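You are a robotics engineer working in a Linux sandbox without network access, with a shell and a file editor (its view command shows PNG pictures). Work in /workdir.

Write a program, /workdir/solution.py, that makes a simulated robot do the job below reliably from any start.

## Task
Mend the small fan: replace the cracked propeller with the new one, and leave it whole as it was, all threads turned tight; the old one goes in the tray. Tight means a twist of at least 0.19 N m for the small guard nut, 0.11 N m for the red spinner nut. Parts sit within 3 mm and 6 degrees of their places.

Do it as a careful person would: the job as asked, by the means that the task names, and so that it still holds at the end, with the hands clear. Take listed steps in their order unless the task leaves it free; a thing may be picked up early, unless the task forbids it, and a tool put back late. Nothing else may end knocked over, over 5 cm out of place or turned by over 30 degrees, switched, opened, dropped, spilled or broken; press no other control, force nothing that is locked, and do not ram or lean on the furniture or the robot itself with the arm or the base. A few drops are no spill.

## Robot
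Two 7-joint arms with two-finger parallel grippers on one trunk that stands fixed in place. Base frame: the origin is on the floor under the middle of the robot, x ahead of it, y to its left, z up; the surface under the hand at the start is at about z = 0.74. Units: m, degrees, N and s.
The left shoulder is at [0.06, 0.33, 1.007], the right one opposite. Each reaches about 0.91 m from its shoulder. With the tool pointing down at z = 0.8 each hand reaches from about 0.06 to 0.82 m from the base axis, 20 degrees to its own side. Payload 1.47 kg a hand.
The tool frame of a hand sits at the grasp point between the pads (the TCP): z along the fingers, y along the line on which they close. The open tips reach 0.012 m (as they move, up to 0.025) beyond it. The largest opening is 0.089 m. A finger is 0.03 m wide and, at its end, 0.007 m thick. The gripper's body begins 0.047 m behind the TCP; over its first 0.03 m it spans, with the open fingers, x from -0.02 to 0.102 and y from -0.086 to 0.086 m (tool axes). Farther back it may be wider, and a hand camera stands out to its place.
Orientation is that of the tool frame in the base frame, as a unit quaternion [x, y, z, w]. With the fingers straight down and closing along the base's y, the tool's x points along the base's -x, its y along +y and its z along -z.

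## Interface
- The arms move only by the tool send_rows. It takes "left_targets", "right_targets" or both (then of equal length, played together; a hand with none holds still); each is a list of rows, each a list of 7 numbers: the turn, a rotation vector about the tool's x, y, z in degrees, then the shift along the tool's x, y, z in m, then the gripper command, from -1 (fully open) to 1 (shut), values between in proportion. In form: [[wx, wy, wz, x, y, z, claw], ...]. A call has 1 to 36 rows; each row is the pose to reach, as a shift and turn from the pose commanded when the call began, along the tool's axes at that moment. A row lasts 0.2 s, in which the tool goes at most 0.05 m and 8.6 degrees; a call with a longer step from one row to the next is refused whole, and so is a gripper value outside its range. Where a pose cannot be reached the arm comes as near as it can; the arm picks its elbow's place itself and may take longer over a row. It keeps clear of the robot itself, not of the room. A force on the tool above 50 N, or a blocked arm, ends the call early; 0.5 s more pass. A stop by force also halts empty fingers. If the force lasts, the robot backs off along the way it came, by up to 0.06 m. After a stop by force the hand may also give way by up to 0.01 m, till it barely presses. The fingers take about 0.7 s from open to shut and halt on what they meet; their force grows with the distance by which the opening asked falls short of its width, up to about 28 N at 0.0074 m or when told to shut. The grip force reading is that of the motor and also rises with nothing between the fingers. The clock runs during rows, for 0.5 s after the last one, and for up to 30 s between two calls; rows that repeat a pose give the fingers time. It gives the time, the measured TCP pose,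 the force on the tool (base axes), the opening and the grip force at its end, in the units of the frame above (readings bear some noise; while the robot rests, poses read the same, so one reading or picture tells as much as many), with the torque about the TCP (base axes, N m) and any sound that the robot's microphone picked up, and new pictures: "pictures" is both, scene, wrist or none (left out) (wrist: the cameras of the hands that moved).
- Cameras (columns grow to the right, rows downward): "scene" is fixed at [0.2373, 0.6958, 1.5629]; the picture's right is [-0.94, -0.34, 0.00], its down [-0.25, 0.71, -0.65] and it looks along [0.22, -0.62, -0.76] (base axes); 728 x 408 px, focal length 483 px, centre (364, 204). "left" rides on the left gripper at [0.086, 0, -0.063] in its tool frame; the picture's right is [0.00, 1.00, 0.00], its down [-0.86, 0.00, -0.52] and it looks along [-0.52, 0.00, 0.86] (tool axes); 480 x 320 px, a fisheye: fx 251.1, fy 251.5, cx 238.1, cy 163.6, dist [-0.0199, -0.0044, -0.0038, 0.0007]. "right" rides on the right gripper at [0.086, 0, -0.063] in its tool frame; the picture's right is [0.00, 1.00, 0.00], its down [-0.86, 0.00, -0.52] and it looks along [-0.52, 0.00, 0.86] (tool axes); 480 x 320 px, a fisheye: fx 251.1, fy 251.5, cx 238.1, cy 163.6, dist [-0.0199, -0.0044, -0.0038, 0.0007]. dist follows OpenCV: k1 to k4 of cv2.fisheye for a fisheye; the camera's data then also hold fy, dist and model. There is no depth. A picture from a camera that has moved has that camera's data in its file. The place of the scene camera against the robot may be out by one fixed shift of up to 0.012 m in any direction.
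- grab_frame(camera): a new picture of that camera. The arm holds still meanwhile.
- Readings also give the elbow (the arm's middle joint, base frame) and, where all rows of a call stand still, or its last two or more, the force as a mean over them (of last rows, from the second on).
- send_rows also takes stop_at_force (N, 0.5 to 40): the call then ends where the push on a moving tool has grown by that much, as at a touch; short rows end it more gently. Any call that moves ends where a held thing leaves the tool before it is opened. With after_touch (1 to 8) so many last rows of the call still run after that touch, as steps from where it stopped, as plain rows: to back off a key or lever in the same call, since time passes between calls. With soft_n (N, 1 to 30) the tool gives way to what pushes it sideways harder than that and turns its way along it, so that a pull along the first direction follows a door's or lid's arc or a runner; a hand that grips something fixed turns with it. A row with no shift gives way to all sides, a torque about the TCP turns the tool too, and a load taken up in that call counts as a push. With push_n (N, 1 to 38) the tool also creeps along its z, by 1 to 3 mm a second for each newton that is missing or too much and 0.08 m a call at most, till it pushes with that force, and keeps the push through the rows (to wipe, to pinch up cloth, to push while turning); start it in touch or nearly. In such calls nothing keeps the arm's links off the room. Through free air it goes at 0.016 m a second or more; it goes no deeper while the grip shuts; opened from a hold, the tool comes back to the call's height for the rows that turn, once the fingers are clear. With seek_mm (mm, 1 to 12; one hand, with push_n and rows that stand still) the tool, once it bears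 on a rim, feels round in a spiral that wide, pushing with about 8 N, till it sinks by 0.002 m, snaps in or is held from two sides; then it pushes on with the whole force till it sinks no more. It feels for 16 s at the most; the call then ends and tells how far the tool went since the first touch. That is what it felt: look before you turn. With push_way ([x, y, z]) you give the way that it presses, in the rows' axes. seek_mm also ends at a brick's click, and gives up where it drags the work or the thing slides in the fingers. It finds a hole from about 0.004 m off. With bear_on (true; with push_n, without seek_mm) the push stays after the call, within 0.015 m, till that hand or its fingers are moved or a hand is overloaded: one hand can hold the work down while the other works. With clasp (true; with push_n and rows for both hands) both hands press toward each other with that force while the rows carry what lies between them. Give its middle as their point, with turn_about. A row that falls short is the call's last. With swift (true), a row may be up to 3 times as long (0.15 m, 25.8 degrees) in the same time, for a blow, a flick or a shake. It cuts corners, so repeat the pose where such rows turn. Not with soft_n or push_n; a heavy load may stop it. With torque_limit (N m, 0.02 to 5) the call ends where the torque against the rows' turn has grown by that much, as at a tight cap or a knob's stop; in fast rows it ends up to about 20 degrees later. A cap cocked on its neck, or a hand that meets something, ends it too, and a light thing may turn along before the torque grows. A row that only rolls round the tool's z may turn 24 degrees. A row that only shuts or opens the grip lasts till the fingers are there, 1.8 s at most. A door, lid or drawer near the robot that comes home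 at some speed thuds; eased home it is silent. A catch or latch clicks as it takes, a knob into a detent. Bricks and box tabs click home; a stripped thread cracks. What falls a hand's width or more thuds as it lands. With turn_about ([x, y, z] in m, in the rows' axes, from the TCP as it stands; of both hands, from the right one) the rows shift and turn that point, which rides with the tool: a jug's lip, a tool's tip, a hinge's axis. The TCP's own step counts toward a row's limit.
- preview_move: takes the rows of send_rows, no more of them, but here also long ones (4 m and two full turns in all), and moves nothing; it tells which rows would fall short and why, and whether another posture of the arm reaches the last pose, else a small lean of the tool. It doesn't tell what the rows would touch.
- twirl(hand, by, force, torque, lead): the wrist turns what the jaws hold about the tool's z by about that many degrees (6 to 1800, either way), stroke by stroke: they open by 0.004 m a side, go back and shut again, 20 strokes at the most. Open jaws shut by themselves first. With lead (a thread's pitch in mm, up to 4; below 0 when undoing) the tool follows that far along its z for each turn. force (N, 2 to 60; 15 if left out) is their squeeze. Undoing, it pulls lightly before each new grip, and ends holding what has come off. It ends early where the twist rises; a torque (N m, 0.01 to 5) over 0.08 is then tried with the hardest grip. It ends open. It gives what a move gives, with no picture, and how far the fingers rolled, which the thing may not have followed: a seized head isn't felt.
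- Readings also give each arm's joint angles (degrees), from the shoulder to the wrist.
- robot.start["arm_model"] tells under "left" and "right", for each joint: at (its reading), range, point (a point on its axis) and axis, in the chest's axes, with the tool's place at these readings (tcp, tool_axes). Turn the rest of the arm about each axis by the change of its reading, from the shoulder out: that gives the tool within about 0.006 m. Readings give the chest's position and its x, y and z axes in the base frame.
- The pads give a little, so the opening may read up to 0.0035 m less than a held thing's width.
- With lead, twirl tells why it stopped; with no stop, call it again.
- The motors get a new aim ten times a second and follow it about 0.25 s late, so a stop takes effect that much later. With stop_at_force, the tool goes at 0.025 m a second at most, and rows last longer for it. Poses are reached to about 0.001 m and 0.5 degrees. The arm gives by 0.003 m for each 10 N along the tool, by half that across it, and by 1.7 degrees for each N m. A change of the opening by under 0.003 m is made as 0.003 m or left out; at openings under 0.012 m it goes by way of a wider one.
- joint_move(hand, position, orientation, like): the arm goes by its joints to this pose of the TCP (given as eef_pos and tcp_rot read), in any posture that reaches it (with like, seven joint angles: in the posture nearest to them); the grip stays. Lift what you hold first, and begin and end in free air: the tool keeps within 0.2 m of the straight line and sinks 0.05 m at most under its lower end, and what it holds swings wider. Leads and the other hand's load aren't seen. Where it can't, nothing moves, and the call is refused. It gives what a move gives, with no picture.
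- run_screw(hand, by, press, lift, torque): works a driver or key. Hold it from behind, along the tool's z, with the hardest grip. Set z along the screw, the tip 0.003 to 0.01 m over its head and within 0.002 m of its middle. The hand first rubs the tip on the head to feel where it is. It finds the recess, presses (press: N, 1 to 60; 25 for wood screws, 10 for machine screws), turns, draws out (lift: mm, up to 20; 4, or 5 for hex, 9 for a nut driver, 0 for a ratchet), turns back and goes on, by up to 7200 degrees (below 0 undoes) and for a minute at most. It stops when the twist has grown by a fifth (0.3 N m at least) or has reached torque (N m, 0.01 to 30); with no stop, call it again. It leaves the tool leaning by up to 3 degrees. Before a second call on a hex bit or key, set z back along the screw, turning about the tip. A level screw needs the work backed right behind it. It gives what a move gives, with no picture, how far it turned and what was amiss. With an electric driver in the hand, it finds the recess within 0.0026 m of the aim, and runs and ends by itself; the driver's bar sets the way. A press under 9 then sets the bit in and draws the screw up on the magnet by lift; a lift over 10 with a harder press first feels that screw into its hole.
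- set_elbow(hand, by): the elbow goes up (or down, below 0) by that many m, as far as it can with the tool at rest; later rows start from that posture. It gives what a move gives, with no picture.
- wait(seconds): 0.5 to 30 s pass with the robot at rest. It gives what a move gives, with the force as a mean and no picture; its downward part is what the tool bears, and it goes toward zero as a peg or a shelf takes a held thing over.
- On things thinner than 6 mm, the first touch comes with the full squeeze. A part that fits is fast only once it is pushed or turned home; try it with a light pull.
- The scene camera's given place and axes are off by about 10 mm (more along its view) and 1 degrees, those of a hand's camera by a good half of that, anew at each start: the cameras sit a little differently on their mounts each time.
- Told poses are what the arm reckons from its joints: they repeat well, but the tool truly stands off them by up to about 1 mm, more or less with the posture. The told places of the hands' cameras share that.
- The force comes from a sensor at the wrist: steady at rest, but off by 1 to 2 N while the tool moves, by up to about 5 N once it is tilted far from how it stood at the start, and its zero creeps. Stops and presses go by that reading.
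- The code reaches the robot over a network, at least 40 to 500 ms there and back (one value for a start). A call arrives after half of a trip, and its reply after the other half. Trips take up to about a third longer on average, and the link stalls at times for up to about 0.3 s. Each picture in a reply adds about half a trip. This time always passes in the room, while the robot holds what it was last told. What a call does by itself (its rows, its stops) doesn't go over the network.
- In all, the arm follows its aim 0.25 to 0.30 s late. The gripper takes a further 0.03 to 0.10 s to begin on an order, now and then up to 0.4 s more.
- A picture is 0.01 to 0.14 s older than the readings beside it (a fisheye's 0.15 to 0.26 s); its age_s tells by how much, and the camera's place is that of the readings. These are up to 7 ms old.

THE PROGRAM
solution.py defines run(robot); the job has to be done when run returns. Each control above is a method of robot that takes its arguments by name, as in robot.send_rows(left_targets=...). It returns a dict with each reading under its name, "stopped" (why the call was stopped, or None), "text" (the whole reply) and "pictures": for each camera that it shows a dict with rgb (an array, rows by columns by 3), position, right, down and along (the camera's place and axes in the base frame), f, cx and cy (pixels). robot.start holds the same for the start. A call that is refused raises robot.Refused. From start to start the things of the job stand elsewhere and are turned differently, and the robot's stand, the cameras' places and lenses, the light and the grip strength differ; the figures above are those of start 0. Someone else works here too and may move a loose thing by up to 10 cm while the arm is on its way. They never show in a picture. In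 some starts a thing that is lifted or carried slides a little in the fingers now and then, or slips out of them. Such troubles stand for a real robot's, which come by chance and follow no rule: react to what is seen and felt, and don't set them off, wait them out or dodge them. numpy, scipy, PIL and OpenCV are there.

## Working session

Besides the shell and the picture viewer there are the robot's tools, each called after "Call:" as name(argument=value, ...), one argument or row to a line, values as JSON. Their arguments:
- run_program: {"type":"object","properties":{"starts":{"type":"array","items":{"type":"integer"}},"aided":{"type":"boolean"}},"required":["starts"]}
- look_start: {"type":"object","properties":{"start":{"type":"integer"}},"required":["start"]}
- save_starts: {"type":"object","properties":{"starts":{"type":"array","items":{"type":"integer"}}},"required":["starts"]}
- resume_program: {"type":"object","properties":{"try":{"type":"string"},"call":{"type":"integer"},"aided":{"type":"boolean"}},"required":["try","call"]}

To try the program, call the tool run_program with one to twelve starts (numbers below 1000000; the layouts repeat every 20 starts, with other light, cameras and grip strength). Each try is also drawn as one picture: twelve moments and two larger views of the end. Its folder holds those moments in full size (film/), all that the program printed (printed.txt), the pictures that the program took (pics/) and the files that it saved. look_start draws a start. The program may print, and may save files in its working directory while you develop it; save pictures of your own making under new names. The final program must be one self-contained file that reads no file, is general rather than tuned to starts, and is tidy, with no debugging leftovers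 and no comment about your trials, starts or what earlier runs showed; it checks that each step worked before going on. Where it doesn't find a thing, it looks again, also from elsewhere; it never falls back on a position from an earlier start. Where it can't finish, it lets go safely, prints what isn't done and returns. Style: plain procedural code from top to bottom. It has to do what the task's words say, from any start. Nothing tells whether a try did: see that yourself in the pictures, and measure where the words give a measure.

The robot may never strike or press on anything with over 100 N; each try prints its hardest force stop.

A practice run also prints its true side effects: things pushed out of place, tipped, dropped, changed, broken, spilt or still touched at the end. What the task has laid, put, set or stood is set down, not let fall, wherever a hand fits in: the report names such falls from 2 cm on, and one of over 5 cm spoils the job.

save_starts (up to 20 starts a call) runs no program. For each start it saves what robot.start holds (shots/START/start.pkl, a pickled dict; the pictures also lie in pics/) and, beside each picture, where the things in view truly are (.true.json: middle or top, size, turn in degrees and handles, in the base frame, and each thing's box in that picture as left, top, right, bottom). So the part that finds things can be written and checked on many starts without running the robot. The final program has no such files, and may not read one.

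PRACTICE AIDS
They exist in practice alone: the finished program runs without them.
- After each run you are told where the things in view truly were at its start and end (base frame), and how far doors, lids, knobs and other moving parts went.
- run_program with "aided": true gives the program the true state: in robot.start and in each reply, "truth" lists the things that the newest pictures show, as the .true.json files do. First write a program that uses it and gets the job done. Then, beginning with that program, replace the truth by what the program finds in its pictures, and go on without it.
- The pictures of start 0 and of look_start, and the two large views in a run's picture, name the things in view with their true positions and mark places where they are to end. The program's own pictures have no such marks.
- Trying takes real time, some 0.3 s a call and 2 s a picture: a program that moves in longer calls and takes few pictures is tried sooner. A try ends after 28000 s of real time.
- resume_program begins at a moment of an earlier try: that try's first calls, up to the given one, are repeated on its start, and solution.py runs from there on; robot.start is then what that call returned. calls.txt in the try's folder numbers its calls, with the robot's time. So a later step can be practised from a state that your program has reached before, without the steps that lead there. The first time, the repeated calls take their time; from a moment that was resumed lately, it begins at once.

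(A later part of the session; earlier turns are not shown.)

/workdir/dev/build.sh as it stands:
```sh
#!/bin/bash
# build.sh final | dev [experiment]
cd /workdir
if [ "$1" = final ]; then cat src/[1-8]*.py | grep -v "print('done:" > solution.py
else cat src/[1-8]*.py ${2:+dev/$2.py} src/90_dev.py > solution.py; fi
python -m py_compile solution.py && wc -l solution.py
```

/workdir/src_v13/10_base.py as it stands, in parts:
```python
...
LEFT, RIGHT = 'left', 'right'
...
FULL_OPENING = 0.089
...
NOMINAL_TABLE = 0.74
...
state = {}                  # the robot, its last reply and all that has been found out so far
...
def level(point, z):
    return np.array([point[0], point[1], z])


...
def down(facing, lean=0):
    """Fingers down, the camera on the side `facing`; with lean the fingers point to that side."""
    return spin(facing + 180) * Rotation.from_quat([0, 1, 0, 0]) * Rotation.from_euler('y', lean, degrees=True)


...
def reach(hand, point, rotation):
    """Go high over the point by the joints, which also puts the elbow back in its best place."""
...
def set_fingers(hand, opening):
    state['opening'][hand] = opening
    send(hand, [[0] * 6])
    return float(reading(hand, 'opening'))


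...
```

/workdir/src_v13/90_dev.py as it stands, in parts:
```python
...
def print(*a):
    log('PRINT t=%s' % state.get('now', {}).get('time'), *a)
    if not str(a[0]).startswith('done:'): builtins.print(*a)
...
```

Call:
run_program(
  starts=[712,713,714,715,716,717,718,719,720,722,727,730],
)

```text
start 712: the program ran to its end; ended at 1333 s after 465 calls; force stops 0; side effects: none; picture: runs/059_start712/film.png
truly, at the start (base frame, m): new propeller middle [0.543, 0.301, 0.757], turned -147.0 degrees; small front guard middle [0.565, -0.02, 0.9], turned -90.0 degrees; small rear guard middle [0.565, -0.02, 0.855], turned -90.0 degrees; small guard nut middle [0.555, -0.02, 0.842], turned -90.0 degrees; red spinner nut middle [0.555, -0.02, 0.9], turned -90.0 degrees; black guard pin middle [0.682, -0.02, 0.876], turned -90.0 degrees; black guard pin middle [0.491, 0.09, 0.876], turned -90.0 degrees; black guard pin middle [0.492, -0.13, 0.876], turned -90.0 degrees; cracked propeller middle [0.555, -0.03, 0.874], turned -90.0 degrees; guard scrap top [0.601, -0.266, 0.744], turned -62.0 degrees
truly, at the end (base frame, m): new propeller middle [0.546, -0.015, 0.874], turned 153.0 degrees; small front guard middle [0.565, -0.02, 0.9], turned -90.0 degrees; small rear guard middle [0.565, -0.02, 0.855], turned -90.0 degrees; red spinner nut middle [0.555, -0.02, 0.9], turned -61.0 degrees; black guard pin middle [0.682, -0.02, 0.875], turned -88.0 degrees; black guard pin middle [0.491, 0.09, 0.876], turned -95.0 degrees; black guard pin middle [0.492, -0.13, 0.875], turned -87.0 degrees; cracked propeller middle [0.588, -0.265, 0.761], turned 142.0 degrees; guard scrap top [0.601, -0.266, 0.744], turned -62.0 degrees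; rubber cord bush middle [0.485, 0.67, 0.755], turned -90.0 degrees; red fibre washer middle [0.41, 0.73, 0.751], turned -90.0 degrees; yellow cross screwdriver middle [0.619, 0.675, 0.848], turned 83.0 degrees; grey pivot cap middle [0.485, 0.74, 0.747], turned -90.0 degrees
The fan is mended.

start 713: the program ran to its end; ended at 1388 s after 485 calls; force stops 0; side effects: none; picture: runs/059_start713/film.png
truly, at the start (base frame, m): new propeller middle [0.473, 0.413, 0.757], turned 91.0 degrees; small front guard middle [0.515, -0.02, 0.9], turned -90.0 degrees; small rear guard middle [0.515, -0.02, 0.855], turned -90.0 degrees; small guard nut middle [0.505, -0.02, 0.842], turned -90.0 degrees; red spinner nut middle [0.505, -0.02, 0.9], turned -90.0 degrees; black guard pin middle [0.632, -0.02, 0.876], turned -90.0 degrees; black guard pin middle [0.441, 0.09, 0.876], turned -90.0 degrees; black guard pin middle [0.442, -0.13, 0.876], turned -90.0 degrees; cracked propeller middle [0.505, -0.03, 0.874], turned -90.0 degrees; guard scrap top [0.669, -0.301, 0.744], turned -94.0 degrees
truly, at the end (base frame, m): new propeller middle [0.514, -0.016, 0.874], turned 27.0 degrees; small front guard middle [0.515, -0.02, 0.9], turned -90.0 degrees; small rear guard middle [0.515, -0.02, 0.855], turned -90.0 degrees; red spinner nut middle [0.505, -0.02, 0.9], turned 120.0 degrees; black guard pin middle [0.632, -0.02, 0.875], turned -88.0 degrees; black guard pin middle [0.441, 0.09, 0.876], turned -91.0 degrees; black guard pin middle [0.442, -0.13, 0.876], turned -88.0 degrees; cracked propeller middle [0.656, -0.287, 0.761], turned 145.0 degrees; guard scrap top [0.669, -0.301, 0.744], turned -94.0 degrees; yellow cross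 screwdriver middle [0.569, 0.675, 0.848], turned 83.0 degrees; rubber cord bush middle [0.435, 0.67, 0.755], turned -90.0 degrees; red fibre washer middle [0.36, 0.73, 0.751], turned -90.0 degrees; grey pivot cap middle [0.435, 0.74, 0.747], turned -90.0 degrees
the front guard is not where it was seen; trying again
The fan is mended.

start 714: the program ran to its end; ended at 1246 s after 463 calls; force stops 0; side effects: none; picture: runs/059_start714/film.png
truly, at the start (base frame, m): new propeller middle [0.447, 0.149, 0.757], turned 83.0 degrees; small front guard middle [0.465, -0.12, 0.9], turned -90.0 degrees; small rear guard middle [0.465, -0.12, 0.855], turned -90.0 degrees; small guard nut middle [0.455, -0.12, 0.842], turned -90.0 degrees; red spinner nut middle [0.455, -0.12, 0.9], turned -90.0 degrees; black guard pin middle [0.582, -0.12, 0.876], turned -90.0 degrees; black guard pin middle [0.392, -0.01, 0.876], turned -90.0 degrees; black guard pin middle [0.392, -0.23, 0.876], turned -90.0 degrees; cracked propeller middle [0.455, -0.13, 0.874], turned -90.0 degrees; guard scrap top [0.475, -0.499, 0.744], turned -72.0 degrees; tray middle [0.475, -0.499, 0.755], turned -72.0 degrees
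truly, at the end (base frame, m): new propeller middle [0.464, -0.115, 0.874], turned 30.0 degrees; small front guard middle [0.465, -0.12, 0.9], turned -90.0 degrees; small rear guard middle [0.465, -0.12, 0.855], turned -90.0 degrees; small guard nut middle [0.455, -0.12, 0.842], turned -88.0 degrees; red spinner nut middle [0.455, -0.12, 0.9], turned -66.0 degrees; black guard pin middle [0.582, -0.12, 0.876], turned -88.0 degrees; black guard pin middle [0.392, -0.01, 0.876], turned -90.0 degrees; black guard pin middle [0.392, -0.23, 0.876], turned -90.0 degrees; cracked propeller middle [0.477, -0.496, 0.761], turned -166.0 degrees; guard scrap top [0.475, -0.499, 0.744], turned -72.0 degrees; yellow cross screwdriver middle [0.519, 0.575, 0.848], turned 83.0 degrees; rubber cord bush middle [0.385, 0.57, 0.755], turned -90.0 degrees; red fibre washer middle [0.31, 0.63, 0.751], turned -90.0 degrees; grey pivot cap middle [0.385, 0.64, 0.747], turned -90.0 degrees; tray middle [0.475, -0.499, 0.755], turned -72.0 degrees; toothed tilt ring middle [0.32, 0.715, 0.744], turned -90.0 degrees
The fan is mended.

start 715: the program ran to its end; ended at 1118 s after 454 calls; force stops 0; side effects: none; picture: runs/059_start715/film.png
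truly, at the start (base frame, m): new propeller middle [0.687, 0.223, 0.757], turned -95.0 degrees; small front guard middle [0.615, 0.03, 0.9], turned -90.0 degrees; small rear guard middle [0.615, 0.03, 0.855], turned -90.0 degrees; small guard nut middle [0.605, 0.03, 0.842], turned -90.0 degrees; red spinner nut middle [0.605, 0.03, 0.9], turned -90.0 degrees; black guard pin middle [0.732, 0.03, 0.876], turned -90.0 degrees; black guard pin middle [0.541, 0.14, 0.876], turned -90.0 degrees; black guard pin middle [0.541, -0.08, 0.876], turned -90.0 degrees; cracked propeller middle [0.605, 0.02, 0.874], turned -90.0 degrees; guard scrap top [0.573, -0.282, 0.744], turned -105.0 degrees
truly, at the end (base frame, m): new propeller middle [0.605, 0.02, 0.874], turned -92.0 degrees; small front guard middle [0.615, 0.031, 0.9], turned -90.0 degrees; small rear guard middle [0.615, 0.03, 0.855], turned -90.0 degrees; small guard nut middle [0.605, 0.03, 0.842], turned -88.0 degrees; red spinner nut middle [0.605, 0.03, 0.9], turned -59.0 degrees; black guard pin middle [0.732, 0.03, 0.876], turned -89.0 degrees; black guard pin middle [0.542, 0.14, 0.875], turned -92.0 degrees; black guard pin middle [0.542, -0.08, 0.875], turned -87.0 degrees; cracked propeller middle [0.57, -0.278, 0.761], turned 89.0 degrees; guard scrap top [0.576, -0.283, 0.744], turned -105.0 degrees; rubber cord bush middle [0.535, 0.72, 0.755], turned -90.0 degrees; red fibre washer middle [0.46, 0.78, 0.751], turned -90.0 degrees
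The fan is mended.

start 716: the program ran to its end; ended at 1376 s after 585 calls; force stops 0; side effects: none; picture: runs/059_start716/film.png
truly, at the start (base frame, m): new propeller middle [0.481, 0.244, 0.757], turned -68.0 degrees; small front guard middle [0.515, 0.03, 0.9], turned -90.0 degrees; small rear guard middle [0.515, 0.03, 0.855], turned -90.0 degrees; small guard nut middle [0.505, 0.03, 0.842], turned -90.0 degrees; red spinner nut middle [0.505, 0.03, 0.9], turned -90.0 degrees; black guard pin middle [0.632, 0.03, 0.876], turned -90.0 degrees; black guard pin middle [0.441, 0.14, 0.876], turned -90.0 degrees; black guard pin middle [0.442, -0.08, 0.876], turned -90.0 degrees; cracked propeller middle [0.505, 0.02, 0.874], turned -90.0 degrees; guard scrap top [0.568, -0.268, 0.744], turned -74.0 degrees; tray middle [0.568, -0.268, 0.755], turned -74.0 degrees
truly, at the end (base frame, m): new propeller middle [0.505, 0.02, 0.874], turned -92.0 degrees; small front guard middle [0.515, 0.03, 0.9], turned -90.0 degrees; small rear guard middle [0.515, 0.03, 0.855], turned -90.0 degrees; small guard nut middle [0.505, 0.03, 0.842], turned -90.0 degrees; red spinner nut middle [0.505, 0.03, 0.9], turned 145.0 degrees; black guard pin middle [0.632, 0.03, 0.876], turned -105.0 degrees; black guard pin middle [0.441, 0.14, 0.875], turned 42.0 degrees; black guard pin middle [0.442, -0.08, 0.876], turned -86.0 degrees; cracked propeller middle [0.556, -0.262, 0.761], turned 130.0 degrees; guard scrap top [0.568, -0.268, 0.744], turned -74.0 degrees; yellow cross screwdriver middle [0.569, 0.725, 0.848], turned 83.0 degrees; rubber cord bush middle [0.435, 0.72, 0.755], turned -90.0 degrees
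the held thing slipped out; trying again
The fan is mended.

start 717: the program ran to its end; ended at 1224 s after 476 calls; force stops 0; side effects: none; picture: runs/059_start717/film.png
truly, at the start (base frame, m): new propeller middle [0.47, 0.329, 0.757], turned 151.0 degrees; small front guard middle [0.515, 0.03, 0.9], turned -90.0 degrees; small rear guard middle [0.515, 0.03, 0.855], turned -90.0 degrees; small guard nut middle [0.505, 0.03, 0.842], turned -90.0 degrees; red spinner nut middle [0.505, 0.03, 0.9], turned -90.0 degrees; black guard pin middle [0.632, 0.03, 0.876], turned -90.0 degrees; black guard pin middle [0.441, 0.14, 0.876], turned -90.0 degrees; black guard pin middle [0.441, -0.08, 0.876], turned -90.0 degrees; cracked propeller middle [0.505, 0.02, 0.874], turned -90.0 degrees; guard scrap top [0.637, -0.302, 0.744], turned -61.0 degrees
truly, at the end (base frame, m): new propeller middle [0.496, 0.035, 0.874], turned 148.0 degrees; small front guard middle [0.515, 0.03, 0.9], turned -90.0 degrees; small rear guard middle [0.515, 0.03, 0.855], turned -90.0 degrees; red spinner nut middle [0.505, 0.03, 0.9], turned 126.0 degrees; black guard pin middle [0.632, 0.03, 0.876], turned -89.0 degrees; black guard pin middle [0.442, -0.08, 0.875], turned -88.0 degrees; cracked propeller middle [0.621, -0.302, 0.761], turned 145.0 degrees; guard scrap top [0.637, -0.302, 0.744], turned -61.0 degrees; yellow cross screwdriver middle [0.569, 0.725, 0.848], turned 83.0 degrees; grey pivot cap middle [0.435, 0.79, 0.747], turned -90.0 degrees
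The fan is mended.

start 718: the program ran to its end; ended at 1372 s after 524 calls; force stops 0; side effects: none; picture: runs/059_start718/film.png
truly, at the start (base frame, m): new propeller middle [0.452, 0.231, 0.757], turned -76.0 degrees; small front guard middle [0.465, -0.02, 0.9], turned -90.0 degrees; small rear guard middle [0.465, -0.02, 0.855], turned -90.0 degrees; small guard nut middle [0.455, -0.02, 0.842], turned -90.0 degrees; red spinner nut middle [0.455, -0.02, 0.9], turned -90.0 degrees; black guard pin middle [0.582, -0.02, 0.876], turned -90.0 degrees; black guard pin middle [0.391, 0.09, 0.876], turned -90.0 degrees; black guard pin middle [0.392, -0.13, 0.876], turned -90.0 degrees; cracked propeller middle [0.455, -0.03, 0.874], turned -90.0 degrees; guard scrap top [0.591, -0.223, 0.744], turned -88.0 degrees; tray middle [0.591, -0.223, 0.755], turned -88.0 degrees
truly, at the end (base frame, m): new propeller middle [0.455, -0.03, 0.874], turned -86.0 degrees; small front guard middle [0.465, -0.02, 0.9], turned -90.0 degrees; small rear guard middle [0.465, -0.02, 0.855], turned -90.0 degrees; red spinner nut middle [0.455, -0.02, 0.9], turned 139.0 degrees; black guard pin middle [0.582, -0.02, 0.876], turned -66.0 degrees; black guard pin middle [0.391, 0.09, 0.876], turned -71.0 degrees; black guard pin middle [0.392, -0.13, 0.875], turned -90.0 degrees; cracked propeller middle [0.586, -0.225, 0.761], turned 94.0 degrees; guard scrap top [0.591, -0.223, 0.744], turned -88.0 degrees; yellow cross screwdriver middle [0.519, 0.675, 0.848], turned 83.0 degrees; rubber cord bush middle [0.385, 0.67, 0.755], turned -90.0 degrees; red fibre washer middle [0.31, 0.73, 0.751], turned -90.0 degrees; grey pivot cap middle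 [0.385, 0.74, 0.747], turned -90.0 degrees; pointer dial middle [0.465, 0.74, 0.751], turned -60.0 degrees; toothed tilt ring middle [0.32, 0.815, 0.744], turned -90.0 degrees
the held thing slipped out; trying again
The fan is mended.

start 719: the program ran to its end; ended at 1690 s after 687 calls; force stops 0; side effects: none; picture: runs/059_start719/film.png
truly, at the start (base frame, m): new propeller middle [0.415, 0.291, 0.757], turned -84.0 degrees; small front guard middle [0.515, -0.02, 0.9], turned -90.0 degrees; small rear guard middle [0.515, -0.02, 0.855], turned -90.0 degrees; small guard nut middle [0.505, -0.02, 0.842], turned -90.0 degrees; red spinner nut middle [0.505, -0.02, 0.9], turned -90.0 degrees; black guard pin middle [0.632, -0.02, 0.876], turned -90.0 degrees; black guard pin middle [0.441, 0.09, 0.876], turned -90.0 degrees; black guard pin middle [0.442, -0.13, 0.876], turned -90.0 degrees; cracked propeller middle [0.505, -0.03, 0.874], turned -90.0 degrees; guard scrap top [0.527, -0.332, 0.744], turned -92.0 degrees
truly, at the end (base frame, m): new propeller middle [0.504, -0.03, 0.874], turned -95.0 degrees; small front guard middle [0.515, -0.02, 0.9], turned -90.0 degrees; small rear guard middle [0.515, -0.02, 0.855], turned -90.0 degrees; red spinner nut middle [0.505, -0.02, 0.9], turned -68.0 degrees; black guard pin middle [0.632, -0.02, 0.877], turned -175.0 degrees; black guard pin middle [0.442, -0.13, 0.876], turned -87.0 degrees; cracked propeller middle [0.529, -0.337, 0.761], turned -173.0 degrees; guard scrap top [0.529, -0.332, 0.744], turned -92.0 degrees; yellow cross screwdriver middle [0.569, 0.675, 0.848], turned 83.0 degrees; rubber cord bush middle [0.435, 0.67, 0.755], turned -90.0 degrees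; red fibre washer middle [0.36, 0.73, 0.751], turned -90.0 degrees; grey pivot cap middle [0.435, 0.74, 0.747], turned -90.0 degrees
the held thing slipped out; trying again
the held thing slipped out; trying again
the held thing slipped out; trying again
The fan is mended.

start 720: the program ran to its end; ended at 1638 s after 604 calls; force stops 0; side effects: none; picture: runs/059_start720/film.png
truly, at the start (base frame, m): new propeller middle [0.4, 0.251, 0.757], turned -138.0 degrees; small front guard middle [0.465, -0.07, 0.9], turned -90.0 degrees; small rear guard middle [0.465, -0.07, 0.855], turned -90.0 degrees; small guard nut middle [0.455, -0.07, 0.842], turned -90.0 degrees; red spinner nut middle [0.455, -0.07, 0.9], turned -90.0 degrees; black guard pin middle [0.582, -0.07, 0.876], turned -90.0 degrees; black guard pin middle [0.391, 0.04, 0.876], turned -90.0 degrees; black guard pin middle [0.392, -0.18, 0.876], turned -90.0 degrees; cracked propeller middle [0.455, -0.08, 0.874], turned -90.0 degrees; guard scrap top [0.458, -0.363, 0.744], turned -109.0 degrees
truly, at the end (base frame, m): new propeller middle [0.446, -0.064, 0.874], turned 147.0 degrees; small front guard middle [0.465, -0.07, 0.9], turned -90.0 degrees; small rear guard middle [0.465, -0.07, 0.855], turned -90.0 degrees; red spinner nut middle [0.455, -0.07, 0.9], turned -59.0 degrees; black guard pin middle [0.582, -0.07, 0.876], turned -89.0 degrees; black guard pin middle [0.392, -0.18, 0.877], turned -89.0 degrees; cracked propeller middle [0.459, -0.363, 0.761], turned 165.0 degrees; guard scrap top [0.458, -0.363, 0.744], turned -109.0 degrees; yellow cross screwdriver middle [0.519, 0.625, 0.848], turned 83.0 degrees; rubber cord bush middle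 [0.385, 0.62, 0.755], turned -90.0 degrees; grey pivot cap middle [0.385, 0.69, 0.747], turned -90.0 degrees; pointer dial middle [0.465, 0.69, 0.751], turned -60.0 degrees; tray middle [0.458, -0.363, 0.755], turned -109.0 degrees; toothed tilt ring middle [0.32, 0.765, 0.744], turned -90.0 degrees; black capacitor middle [0.395, 0.775, 0.755], turned -96.0 degrees; orange terminal block middle [0.465, 0.775, 0.752], turned -85.0 degrees
the held thing slipped out; trying again
the held thing slipped out; trying again
The fan is mended.

start 722: the program ran to its end; ended at 1160 s after 470 calls; force stops 0; side effects: none; picture: runs/059_start722/film.png
truly, at the start (base frame, m): new propeller middle [0.535, 0.351, 0.757], turned -134.0 degrees; small front guard middle [0.565, 0.08, 0.9], turned -90.0 degrees; small rear guard middle [0.565, 0.08, 0.855], turned -90.0 degrees; small guard nut middle [0.555, 0.08, 0.842], turned -90.0 degrees; red spinner nut middle [0.555, 0.08, 0.9], turned -90.0 degrees; black guard pin middle [0.682, 0.08, 0.876], turned -90.0 degrees; black guard pin middle [0.491, 0.19, 0.876], turned -90.0 degrees; black guard pin middle [0.491, -0.03, 0.876], turned -90.0 degrees; cracked propeller middle [0.555, 0.07, 0.874], turned -90.0 degrees; guard scrap top [0.639, -0.14, 0.744], turned -97.0 degrees
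truly, at the end (base frame, m): new propeller middle [0.546, 0.085, 0.874], turned 152.0 degrees; small front guard middle [0.565, 0.08, 0.9], turned -90.0 degrees; small rear guard middle [0.565, 0.08, 0.855], turned -90.0 degrees; red spinner nut middle [0.555, 0.08, 0.9], turned -34.0 degrees; black guard pin middle [0.682, 0.08, 0.876], turned -90.0 degrees; black guard pin middle [0.492, 0.19, 0.875], turned -92.0 degrees; black guard pin middle [0.492, -0.03, 0.876], turned -88.0 degrees; cracked propeller middle [0.639, -0.143, 0.761], turned 180.0 degrees; guard scrap top [0.639, -0.14, 0.744], turned -97.0 degrees; rubber cord bush middle [0.485, 0.77, 0.755], turned -90.0 degrees
The fan is mended.

start 727: the program ran to its end; ended at 1323 s after 560 calls; force stops 0; side effects: none; picture: runs/059_start727/film.png
truly, at the start (base frame, m): new propeller middle [0.532, 0.327, 0.757], turned -2.0 degrees; small front guard middle [0.615, 0.03, 0.9], turned -90.0 degrees; small rear guard middle [0.615, 0.03, 0.855], turned -90.0 degrees; small guard nut middle [0.605, 0.03, 0.842], turned -90.0 degrees; red spinner nut middle [0.605, 0.03, 0.9], turned -90.0 degrees; black guard pin middle [0.732, 0.03, 0.876], turned -90.0 degrees; black guard pin middle [0.541, 0.14, 0.876], turned -90.0 degrees; black guard pin middle [0.542, -0.08, 0.876], turned -90.0 degrees; cracked propeller middle [0.605, 0.02, 0.874], turned -90.0 degrees; guard scrap top [0.666, -0.316, 0.744], turned -116.0 degrees
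truly, at the end (base frame, m): new propeller middle [0.605, 0.021, 0.874], turned -91.0 degrees; small front guard middle [0.615, 0.031, 0.9], turned -90.0 degrees; small rear guard middle [0.615, 0.03, 0.855], turned -90.0 degrees; small guard nut middle [0.605, 0.03, 0.842], turned -89.0 degrees; red spinner nut middle [0.605, 0.03, 0.9], turned -61.0 degrees; black guard pin middle [0.732, 0.03, 0.876], turned -92.0 degrees; cracked propeller middle [0.667, -0.32, 0.761], turned 155.0 degrees; guard scrap top [0.666, -0.316, 0.744], turned -116.0 degrees; rubber cord bush middle [0.535, 0.72, 0.755], turned -90.0 degrees; red fibre washer middle [0.46, 0.78, 0.751], turned -90.0 degrees
the new propeller is not where it was seen; trying again
the held thing slipped out; trying again
The fan is mended.

start 730: the program ran to its end; ended at 1263 s after 514 calls; force stops 0; side effects: none; picture: runs/059_start730/film.png
truly, at the start (base frame, m): new propeller middle [0.436, 0.39, 0.757], turned 157.0 degrees; small front guard middle [0.465, 0.03, 0.9], turned -90.0 degrees; small rear guard middle [0.465, 0.03, 0.855], turned -90.0 degrees; small guard nut middle [0.455, 0.03, 0.842], turned -90.0 degrees; red spinner nut middle [0.455, 0.03, 0.9], turned -90.0 degrees; black guard pin middle [0.582, 0.03, 0.876], turned -90.0 degrees; black guard pin middle [0.391, 0.14, 0.876], turned -90.0 degrees; black guard pin middle [0.391, -0.08, 0.876], turned -90.0 degrees; cracked propeller middle [0.455, 0.02, 0.874], turned -90.0 degrees; guard scrap top [0.463, -0.192, 0.744], turned -91.0 degrees; tray middle [0.463, -0.192, 0.755], turned -91.0 degrees
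truly, at the end (base frame, m): new propeller middle [0.446, 0.035, 0.874], turned 150.0 degrees; small front guard middle [0.465, 0.03, 0.9], turned -90.0 degrees; small rear guard middle [0.465, 0.03, 0.855], turned -90.0 degrees; red spinner nut middle [0.455, 0.03, 0.9], turned 130.0 degrees; black guard pin middle [0.582, 0.03, 0.876], turned -87.0 degrees; black guard pin middle [0.392, 0.14, 0.875], turned -91.0 degrees; black guard pin middle [0.392, -0.08, 0.876], turned -86.0 degrees; cracked propeller middle [0.482, -0.186, 0.761], turned 51.0 degrees; guard scrap top [0.463, -0.192, 0.744], turned -91.0 degrees; yellow cross screwdriver middle [0.519, 0.725, 0.848], turned 83.0 degrees; red fibre washer middle [0.31, 0.78, 0.751], turned -90.0 degrees
the fingers did not close on the front guard; trying again
The fan is mended.
```

```bash
cd /workdir && cat > dev/x16.py <<'E'

def experiment(robot):
    state.clear()
    state.update(robot=robot, now=robot.start, hand=RIGHT, table=NOMINAL_TABLE, fan={}, at={}, failed=[], decoys=[],
                 fitted=False, opening={LEFT: FULL_OPENING, RIGHT: FULL_OPENING},
                 mount={LEFT: np.zeros(6), RIGHT: np.zeros(6)}, gains={LEFT: np.ones(3), RIGHT: np.ones(3)})
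    guard = [t for t in robot.r.grab_frame(camera='scene')['truth'] if 'front guard' in t['name']][0]
    c = np.array(guard.get('centre') or guard.get('middle')) - [0.01, 0, 0]
    set_fingers(RIGHT, FULL_OPENING)
    reach(RIGHT, level(c + [0, -0.06, 0], 1.1), down(90))
    r = robot.r.grab_frame(camera='right')
    cv2.imwrite('end.png', r['pictures']['right']['rgb'][..., ::-1])
    print([(t['name'], t['centre'], t.get('tilt')) for t in r['truth'] if 'pin' in t['name'] or 'guard nut' in t['name']])
E
dev/build.sh dev x16; for s in 717 719 720 727; do tail -1 runs/059_start$s/calls.txt; done
```

```text
1958 solution.py
476 1224.3 s joint_move
687 1689.8 s joint_move
604 1637.8 s joint_move
560 1322.9 s joint_move
```

Call:
resume_program(
  try="059_start727",
  call=560,
  aided=true,
)

```text
start 727: the program ran to its end; ended at 1328 s after 4 calls; force stops 0; side effects: none; picture: runs/060_start727/film.png
truly, at the start (base frame, m): new propeller middle [0.532, 0.327, 0.757], turned -2.0 degrees; small front guard middle [0.615, 0.03, 0.9], turned -90.0 degrees; small rear guard middle [0.615, 0.03, 0.855], turned -90.0 degrees; small guard nut middle [0.605, 0.03, 0.842], turned -90.0 degrees; red spinner nut middle [0.605, 0.03, 0.9], turned -90.0 degrees; black guard pin middle [0.732, 0.03, 0.876], turned -90.0 degrees; black guard pin middle [0.541, 0.14, 0.876], turned -90.0 degrees; black guard pin middle [0.542, -0.08, 0.876], turned -90.0 degrees; cracked propeller middle [0.605, 0.02, 0.874], turned -90.0 degrees; guard scrap top [0.666, -0.316, 0.744], turned -116.0 degrees
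truly, at the end (base frame, m): new propeller middle [0.605, 0.021, 0.874], turned -91.0 degrees; small front guard middle [0.615, 0.031, 0.9], turned -90.0 degrees; small rear guard middle [0.615, 0.03, 0.855], turned -90.0 degrees; small guard nut middle [0.605, 0.03, 0.842], turned -89.0 degrees; red spinner nut middle [0.605, 0.03, 0.9], turned -61.0 degrees; black guard pin middle [0.732, 0.03, 0.876], turned -92.0 degrees; black guard pin middle [0.541, 0.14, 0.876], turned -91.0 degrees; black guard pin middle [0.542, -0.08, 0.876], turned -88.0 degrees; cracked propeller middle [0.667, -0.32, 0.761], turned 155.0 degrees; guard scrap top [0.666, -0.316, 0.744], turned -116.0 degrees; leaflet middle [0.902, 0.113, 0.873], turned -88.0 degrees; rubber cord bush middle [0.535, 0.72, 0.755], turned -90.0 degrees; red fibre washer middle [0.46, 0.78, 0.751], turned -90.0 degrees
[('small guard nut', [0.605, 0.03, 0.842], 0), ('red spinner nut', [0.605, 0.03, 0.9], 0), ('black guard pin', [0.732, 0.03, 0.876], 1), ('black guard pin', [0.541, 0.14, 0.876], 0), ('black guard pin', [0.542, -0.08, 0.876], 0)]
```

Call:
resume_program(
  try="059_start717",
  call=476,
  aided=true,
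)

```text
start 717: the program ran to its end; ended at 1230 s after 4 calls; force stops 0; side effects: none; picture: runs/061_start717/film.png
truly, at the start (base frame, m): new propeller middle [0.47, 0.329, 0.757], turned 151.0 degrees; small front guard middle [0.515, 0.03, 0.9], turned -90.0 degrees; small rear guard middle [0.515, 0.03, 0.855], turned -90.0 degrees; small guard nut middle [0.505, 0.03, 0.842], turned -90.0 degrees; red spinner nut middle [0.505, 0.03, 0.9], turned -90.0 degrees; black guard pin middle [0.632, 0.03, 0.876], turned -90.0 degrees; black guard pin middle [0.441, 0.14, 0.876], turned -90.0 degrees; black guard pin middle [0.441, -0.08, 0.876], turned -90.0 degrees; cracked propeller middle [0.505, 0.02, 0.874], turned -90.0 degrees; guard scrap top [0.637, -0.302, 0.744], turned -61.0 degrees
truly, at the end (base frame, m): new propeller middle [0.496, 0.035, 0.874], turned 148.0 degrees; small front guard middle [0.515, 0.03, 0.9], turned -90.0 degrees; small rear guard middle [0.515, 0.03, 0.855], turned -90.0 degrees; red spinner nut middle [0.505, 0.03, 0.9], turned 126.0 degrees; black guard pin middle [0.632, 0.03, 0.876], turned -89.0 degrees; black guard pin middle [0.442, 0.14, 0.876], turned -92.0 degrees; black guard pin middle [0.442, -0.08, 0.875], turned -88.0 degrees; cracked propeller middle [0.621, -0.302, 0.761], turned 145.0 degrees; guard scrap top [0.637, -0.302, 0.744], turned -61.0 degrees; yellow cross screwdriver middle [0.569, 0.725, 0.848], turned 83.0 degrees; rubber cord bush middle [0.435, 0.72, 0.755], turned -90.0 degrees; leaflet middle [0.793, 0.105, 0.873], turned -99.0 degrees; red fibre washer middle [0.36, 0.78, 0.751], turned -90.0 degrees; grey pivot cap middle [0.435, 0.79, 0.747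], turned -90.0 degrees
[('red spinner nut', [0.505, 0.03, 0.9], 0), ('black guard pin', [0.632, 0.03, 0.876], 0), ('black guard pin', [0.442, 0.14, 0.876], 0), ('black guard pin', [0.442, -0.08, 0.875], 0)]
```

Call:
resume_program(
  try="059_start719",
  call=687,
  aided=true,
)

```text
start 719: the program ran to its end; ended at 1695 s after 4 calls; force stops 0; side effects: none; picture: runs/062_start719/film.png
truly, at the start (base frame, m): new propeller middle [0.415, 0.291, 0.757], turned -84.0 degrees; small front guard middle [0.515, -0.02, 0.9], turned -90.0 degrees; small rear guard middle [0.515, -0.02, 0.855], turned -90.0 degrees; small guard nut middle [0.505, -0.02, 0.842], turned -90.0 degrees; red spinner nut middle [0.505, -0.02, 0.9], turned -90.0 degrees; black guard pin middle [0.632, -0.02, 0.876], turned -90.0 degrees; black guard pin middle [0.441, 0.09, 0.876], turned -90.0 degrees; black guard pin middle [0.442, -0.13, 0.876], turned -90.0 degrees; cracked propeller middle [0.505, -0.03, 0.874], turned -90.0 degrees; guard scrap top [0.527, -0.332, 0.744], turned -92.0 degrees
truly, at the end (base frame, m): new propeller middle [0.504, -0.03, 0.874], turned -95.0 degrees; small front guard middle [0.515, -0.02, 0.9], turned -90.0 degrees; small rear guard middle [0.515, -0.02, 0.855], turned -90.0 degrees; red spinner nut middle [0.505, -0.02, 0.9], turned -68.0 degrees; black guard pin middle [0.632, -0.02, 0.877], turned -175.0 degrees; black guard pin middle [0.441, 0.09, 0.876], turned -93.0 degrees; black guard pin middle [0.442, -0.13, 0.876], turned -87.0 degrees; cracked propeller middle [0.529, -0.337, 0.761], turned -173.0 degrees; guard scrap top [0.529, -0.332, 0.744], turned -92.0 degrees; yellow cross screwdriver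 middle [0.569, 0.675, 0.848], turned 83.0 degrees; rubber cord bush middle [0.435, 0.67, 0.755], turned -90.0 degrees; red fibre washer middle [0.36, 0.73, 0.751], turned -90.0 degrees; grey pivot cap middle [0.435, 0.74, 0.747], turned -90.0 degrees; leaflet middle [0.808, 0.042, 0.873], turned -97.0 degrees; tray middle [0.529, -0.332, 0.755], turned -92.0 degrees
[('red spinner nut', [0.505, -0.02, 0.9], 0), ('black guard pin', [0.632, -0.02, 0.877], 1), ('black guard pin', [0.441, 0.09, 0.876], 0), ('black guard pin', [0.442, -0.13, 0.876], 0)]
```

Call:
resume_program(
  try="059_start720",
  call=604,
  aided=true,
)

```text
start 720: the program ran to its end; ended at 1644 s after 4 calls; force stops 0; side effects: none; picture: runs/063_start720/film.png
truly, at the start (base frame, m): new propeller middle [0.4, 0.251, 0.757], turned -138.0 degrees; small front guard middle [0.465, -0.07, 0.9], turned -90.0 degrees; small rear guard middle [0.465, -0.07, 0.855], turned -90.0 degrees; small guard nut middle [0.455, -0.07, 0.842], turned -90.0 degrees; red spinner nut middle [0.455, -0.07, 0.9], turned -90.0 degrees; black guard pin middle [0.582, -0.07, 0.876], turned -90.0 degrees; black guard pin middle [0.391, 0.04, 0.876], turned -90.0 degrees; black guard pin middle [0.392, -0.18, 0.876], turned -90.0 degrees; cracked propeller middle [0.455, -0.08, 0.874], turned -90.0 degrees; guard scrap top [0.458, -0.363, 0.744], turned -109.0 degrees
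truly, at the end (base frame, m): new propeller middle [0.446, -0.064, 0.874], turned 147.0 degrees; small front guard middle [0.465, -0.07, 0.9], turned -90.0 degrees; small rear guard middle [0.465, -0.07, 0.855], turned -90.0 degrees; red spinner nut middle [0.455, -0.07, 0.9], turned -59.0 degrees; black guard pin middle [0.582, -0.07, 0.876], turned -89.0 degrees; black guard pin middle [0.391, 0.04, 0.875], turned 54.0 degrees; black guard pin middle [0.392, -0.18, 0.877], turned -89.0 degrees; cracked propeller middle [0.459, -0.363, 0.761], turned 165.0 degrees; guard scrap top [0.458, -0.363, 0.744], turned -109.0 degrees; yellow cross screwdriver middle [0.519, 0.625, 0.848], turned 83.0 degrees; rubber cord bush middle [0.385, 0.62, 0.755], turned -90.0 degrees; red fibre washer middle [0.31, 0.68, 0.751], turned -90.0 degrees; grey pivot cap middle [0.385, 0.69, 0.747], turned -90.0 degrees; pointer dial middle [0.465, 0.69, 0.751], turned -60.0 degrees; toothed tilt ring middle [0.32, 0.765, 0.744], turned -90.0 degrees; tray middle [0.458, -0.363, 0.755], turned -109.0 degrees
[('red spinner nut', [0.455, -0.07, 0.9], 0), ('black guard pin', [0.582, -0.07, 0.876], 0), ('black guard pin', [0.391, 0.04, 0.875], 0), ('black guard pin', [0.392, -0.18, 0.877], 0)]
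```

```bash
cd /workdir && cp dev/final_059.py solution.py && md5sum solution.py runs/059_start712/solution.py
```

```text
aac5b4b13136dbbfc5d5ef598c8d76c6  solution.py
aac5b4b13136dbbfc5d5ef598c8d76c6  runs/059_start712/solution.py
```

```bash
cd /workdir && md5sum solution.py dev/final_059.py runs/059_start730/solution.py && python -m py_compile solution.py && python dev/lint.py; echo "--- leftovers:"; grep -nE "open\(|pickle|imwrite|truth|done:|inject|experiment|runs/|start [0-9]|sleep" solution.py; echo "--- prints:"; grep -n "print(" solution.py; echo "--- slips per try:"; for d in runs/059_start*; do echo $d $(grep -c "slipped" $d/printed.txt) $(tail -1 $d/printed.txt); done
```

```text
aac5b4b13136dbbfc5d5ef598c8d76c6  solution.py
aac5b4b13136dbbfc5d5ef598c8d76c6  dev/final_059.py
aac5b4b13136dbbfc5d5ef598c8d76c6  runs/059_start730/solution.py
unused ['run']
long []
no doc []
--- leftovers:
1884:        print(f"Stopped: {trouble}. Not done: {'; '.join(name for name, _ in steps)}.")
--- prints:
916:            print(f'{trouble}; trying again')
1882:        print('The fan is mended.')
1884:        print(f"Stopped: {trouble}. Not done: {'; '.join(name for name, _ in steps)}.")
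--- slips per try:
runs/059_start712 0 The fan is mended.
runs/059_start713 0 The fan is mended.
runs/059_start714 0 The fan is mended.
runs/059_start715 0 The fan is mended.
runs/059_start716 1 The fan is mended.
runs/059_start717 0 The fan is mended.
runs/059_start718 1 The fan is mended.
runs/059_start719 3 The fan is mended.
runs/059_start720 2 The fan is mended.
runs/059_start722 0 The fan is mended.
runs/059_start727 1 The fan is mended.
runs/059_start730 0 The fan is mended.
```

View /workdir/runs/059_start719/film.png

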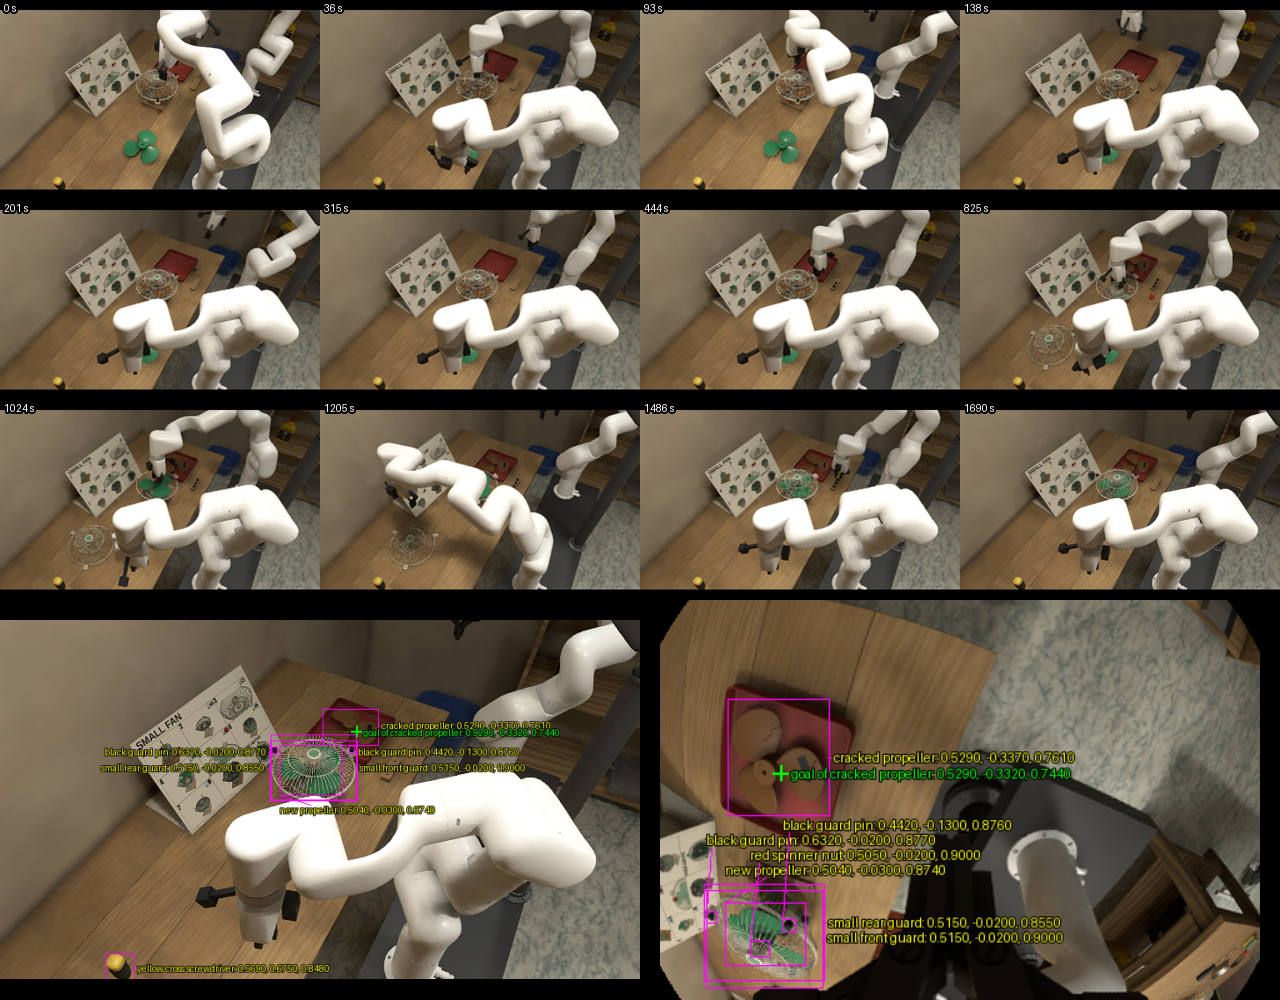

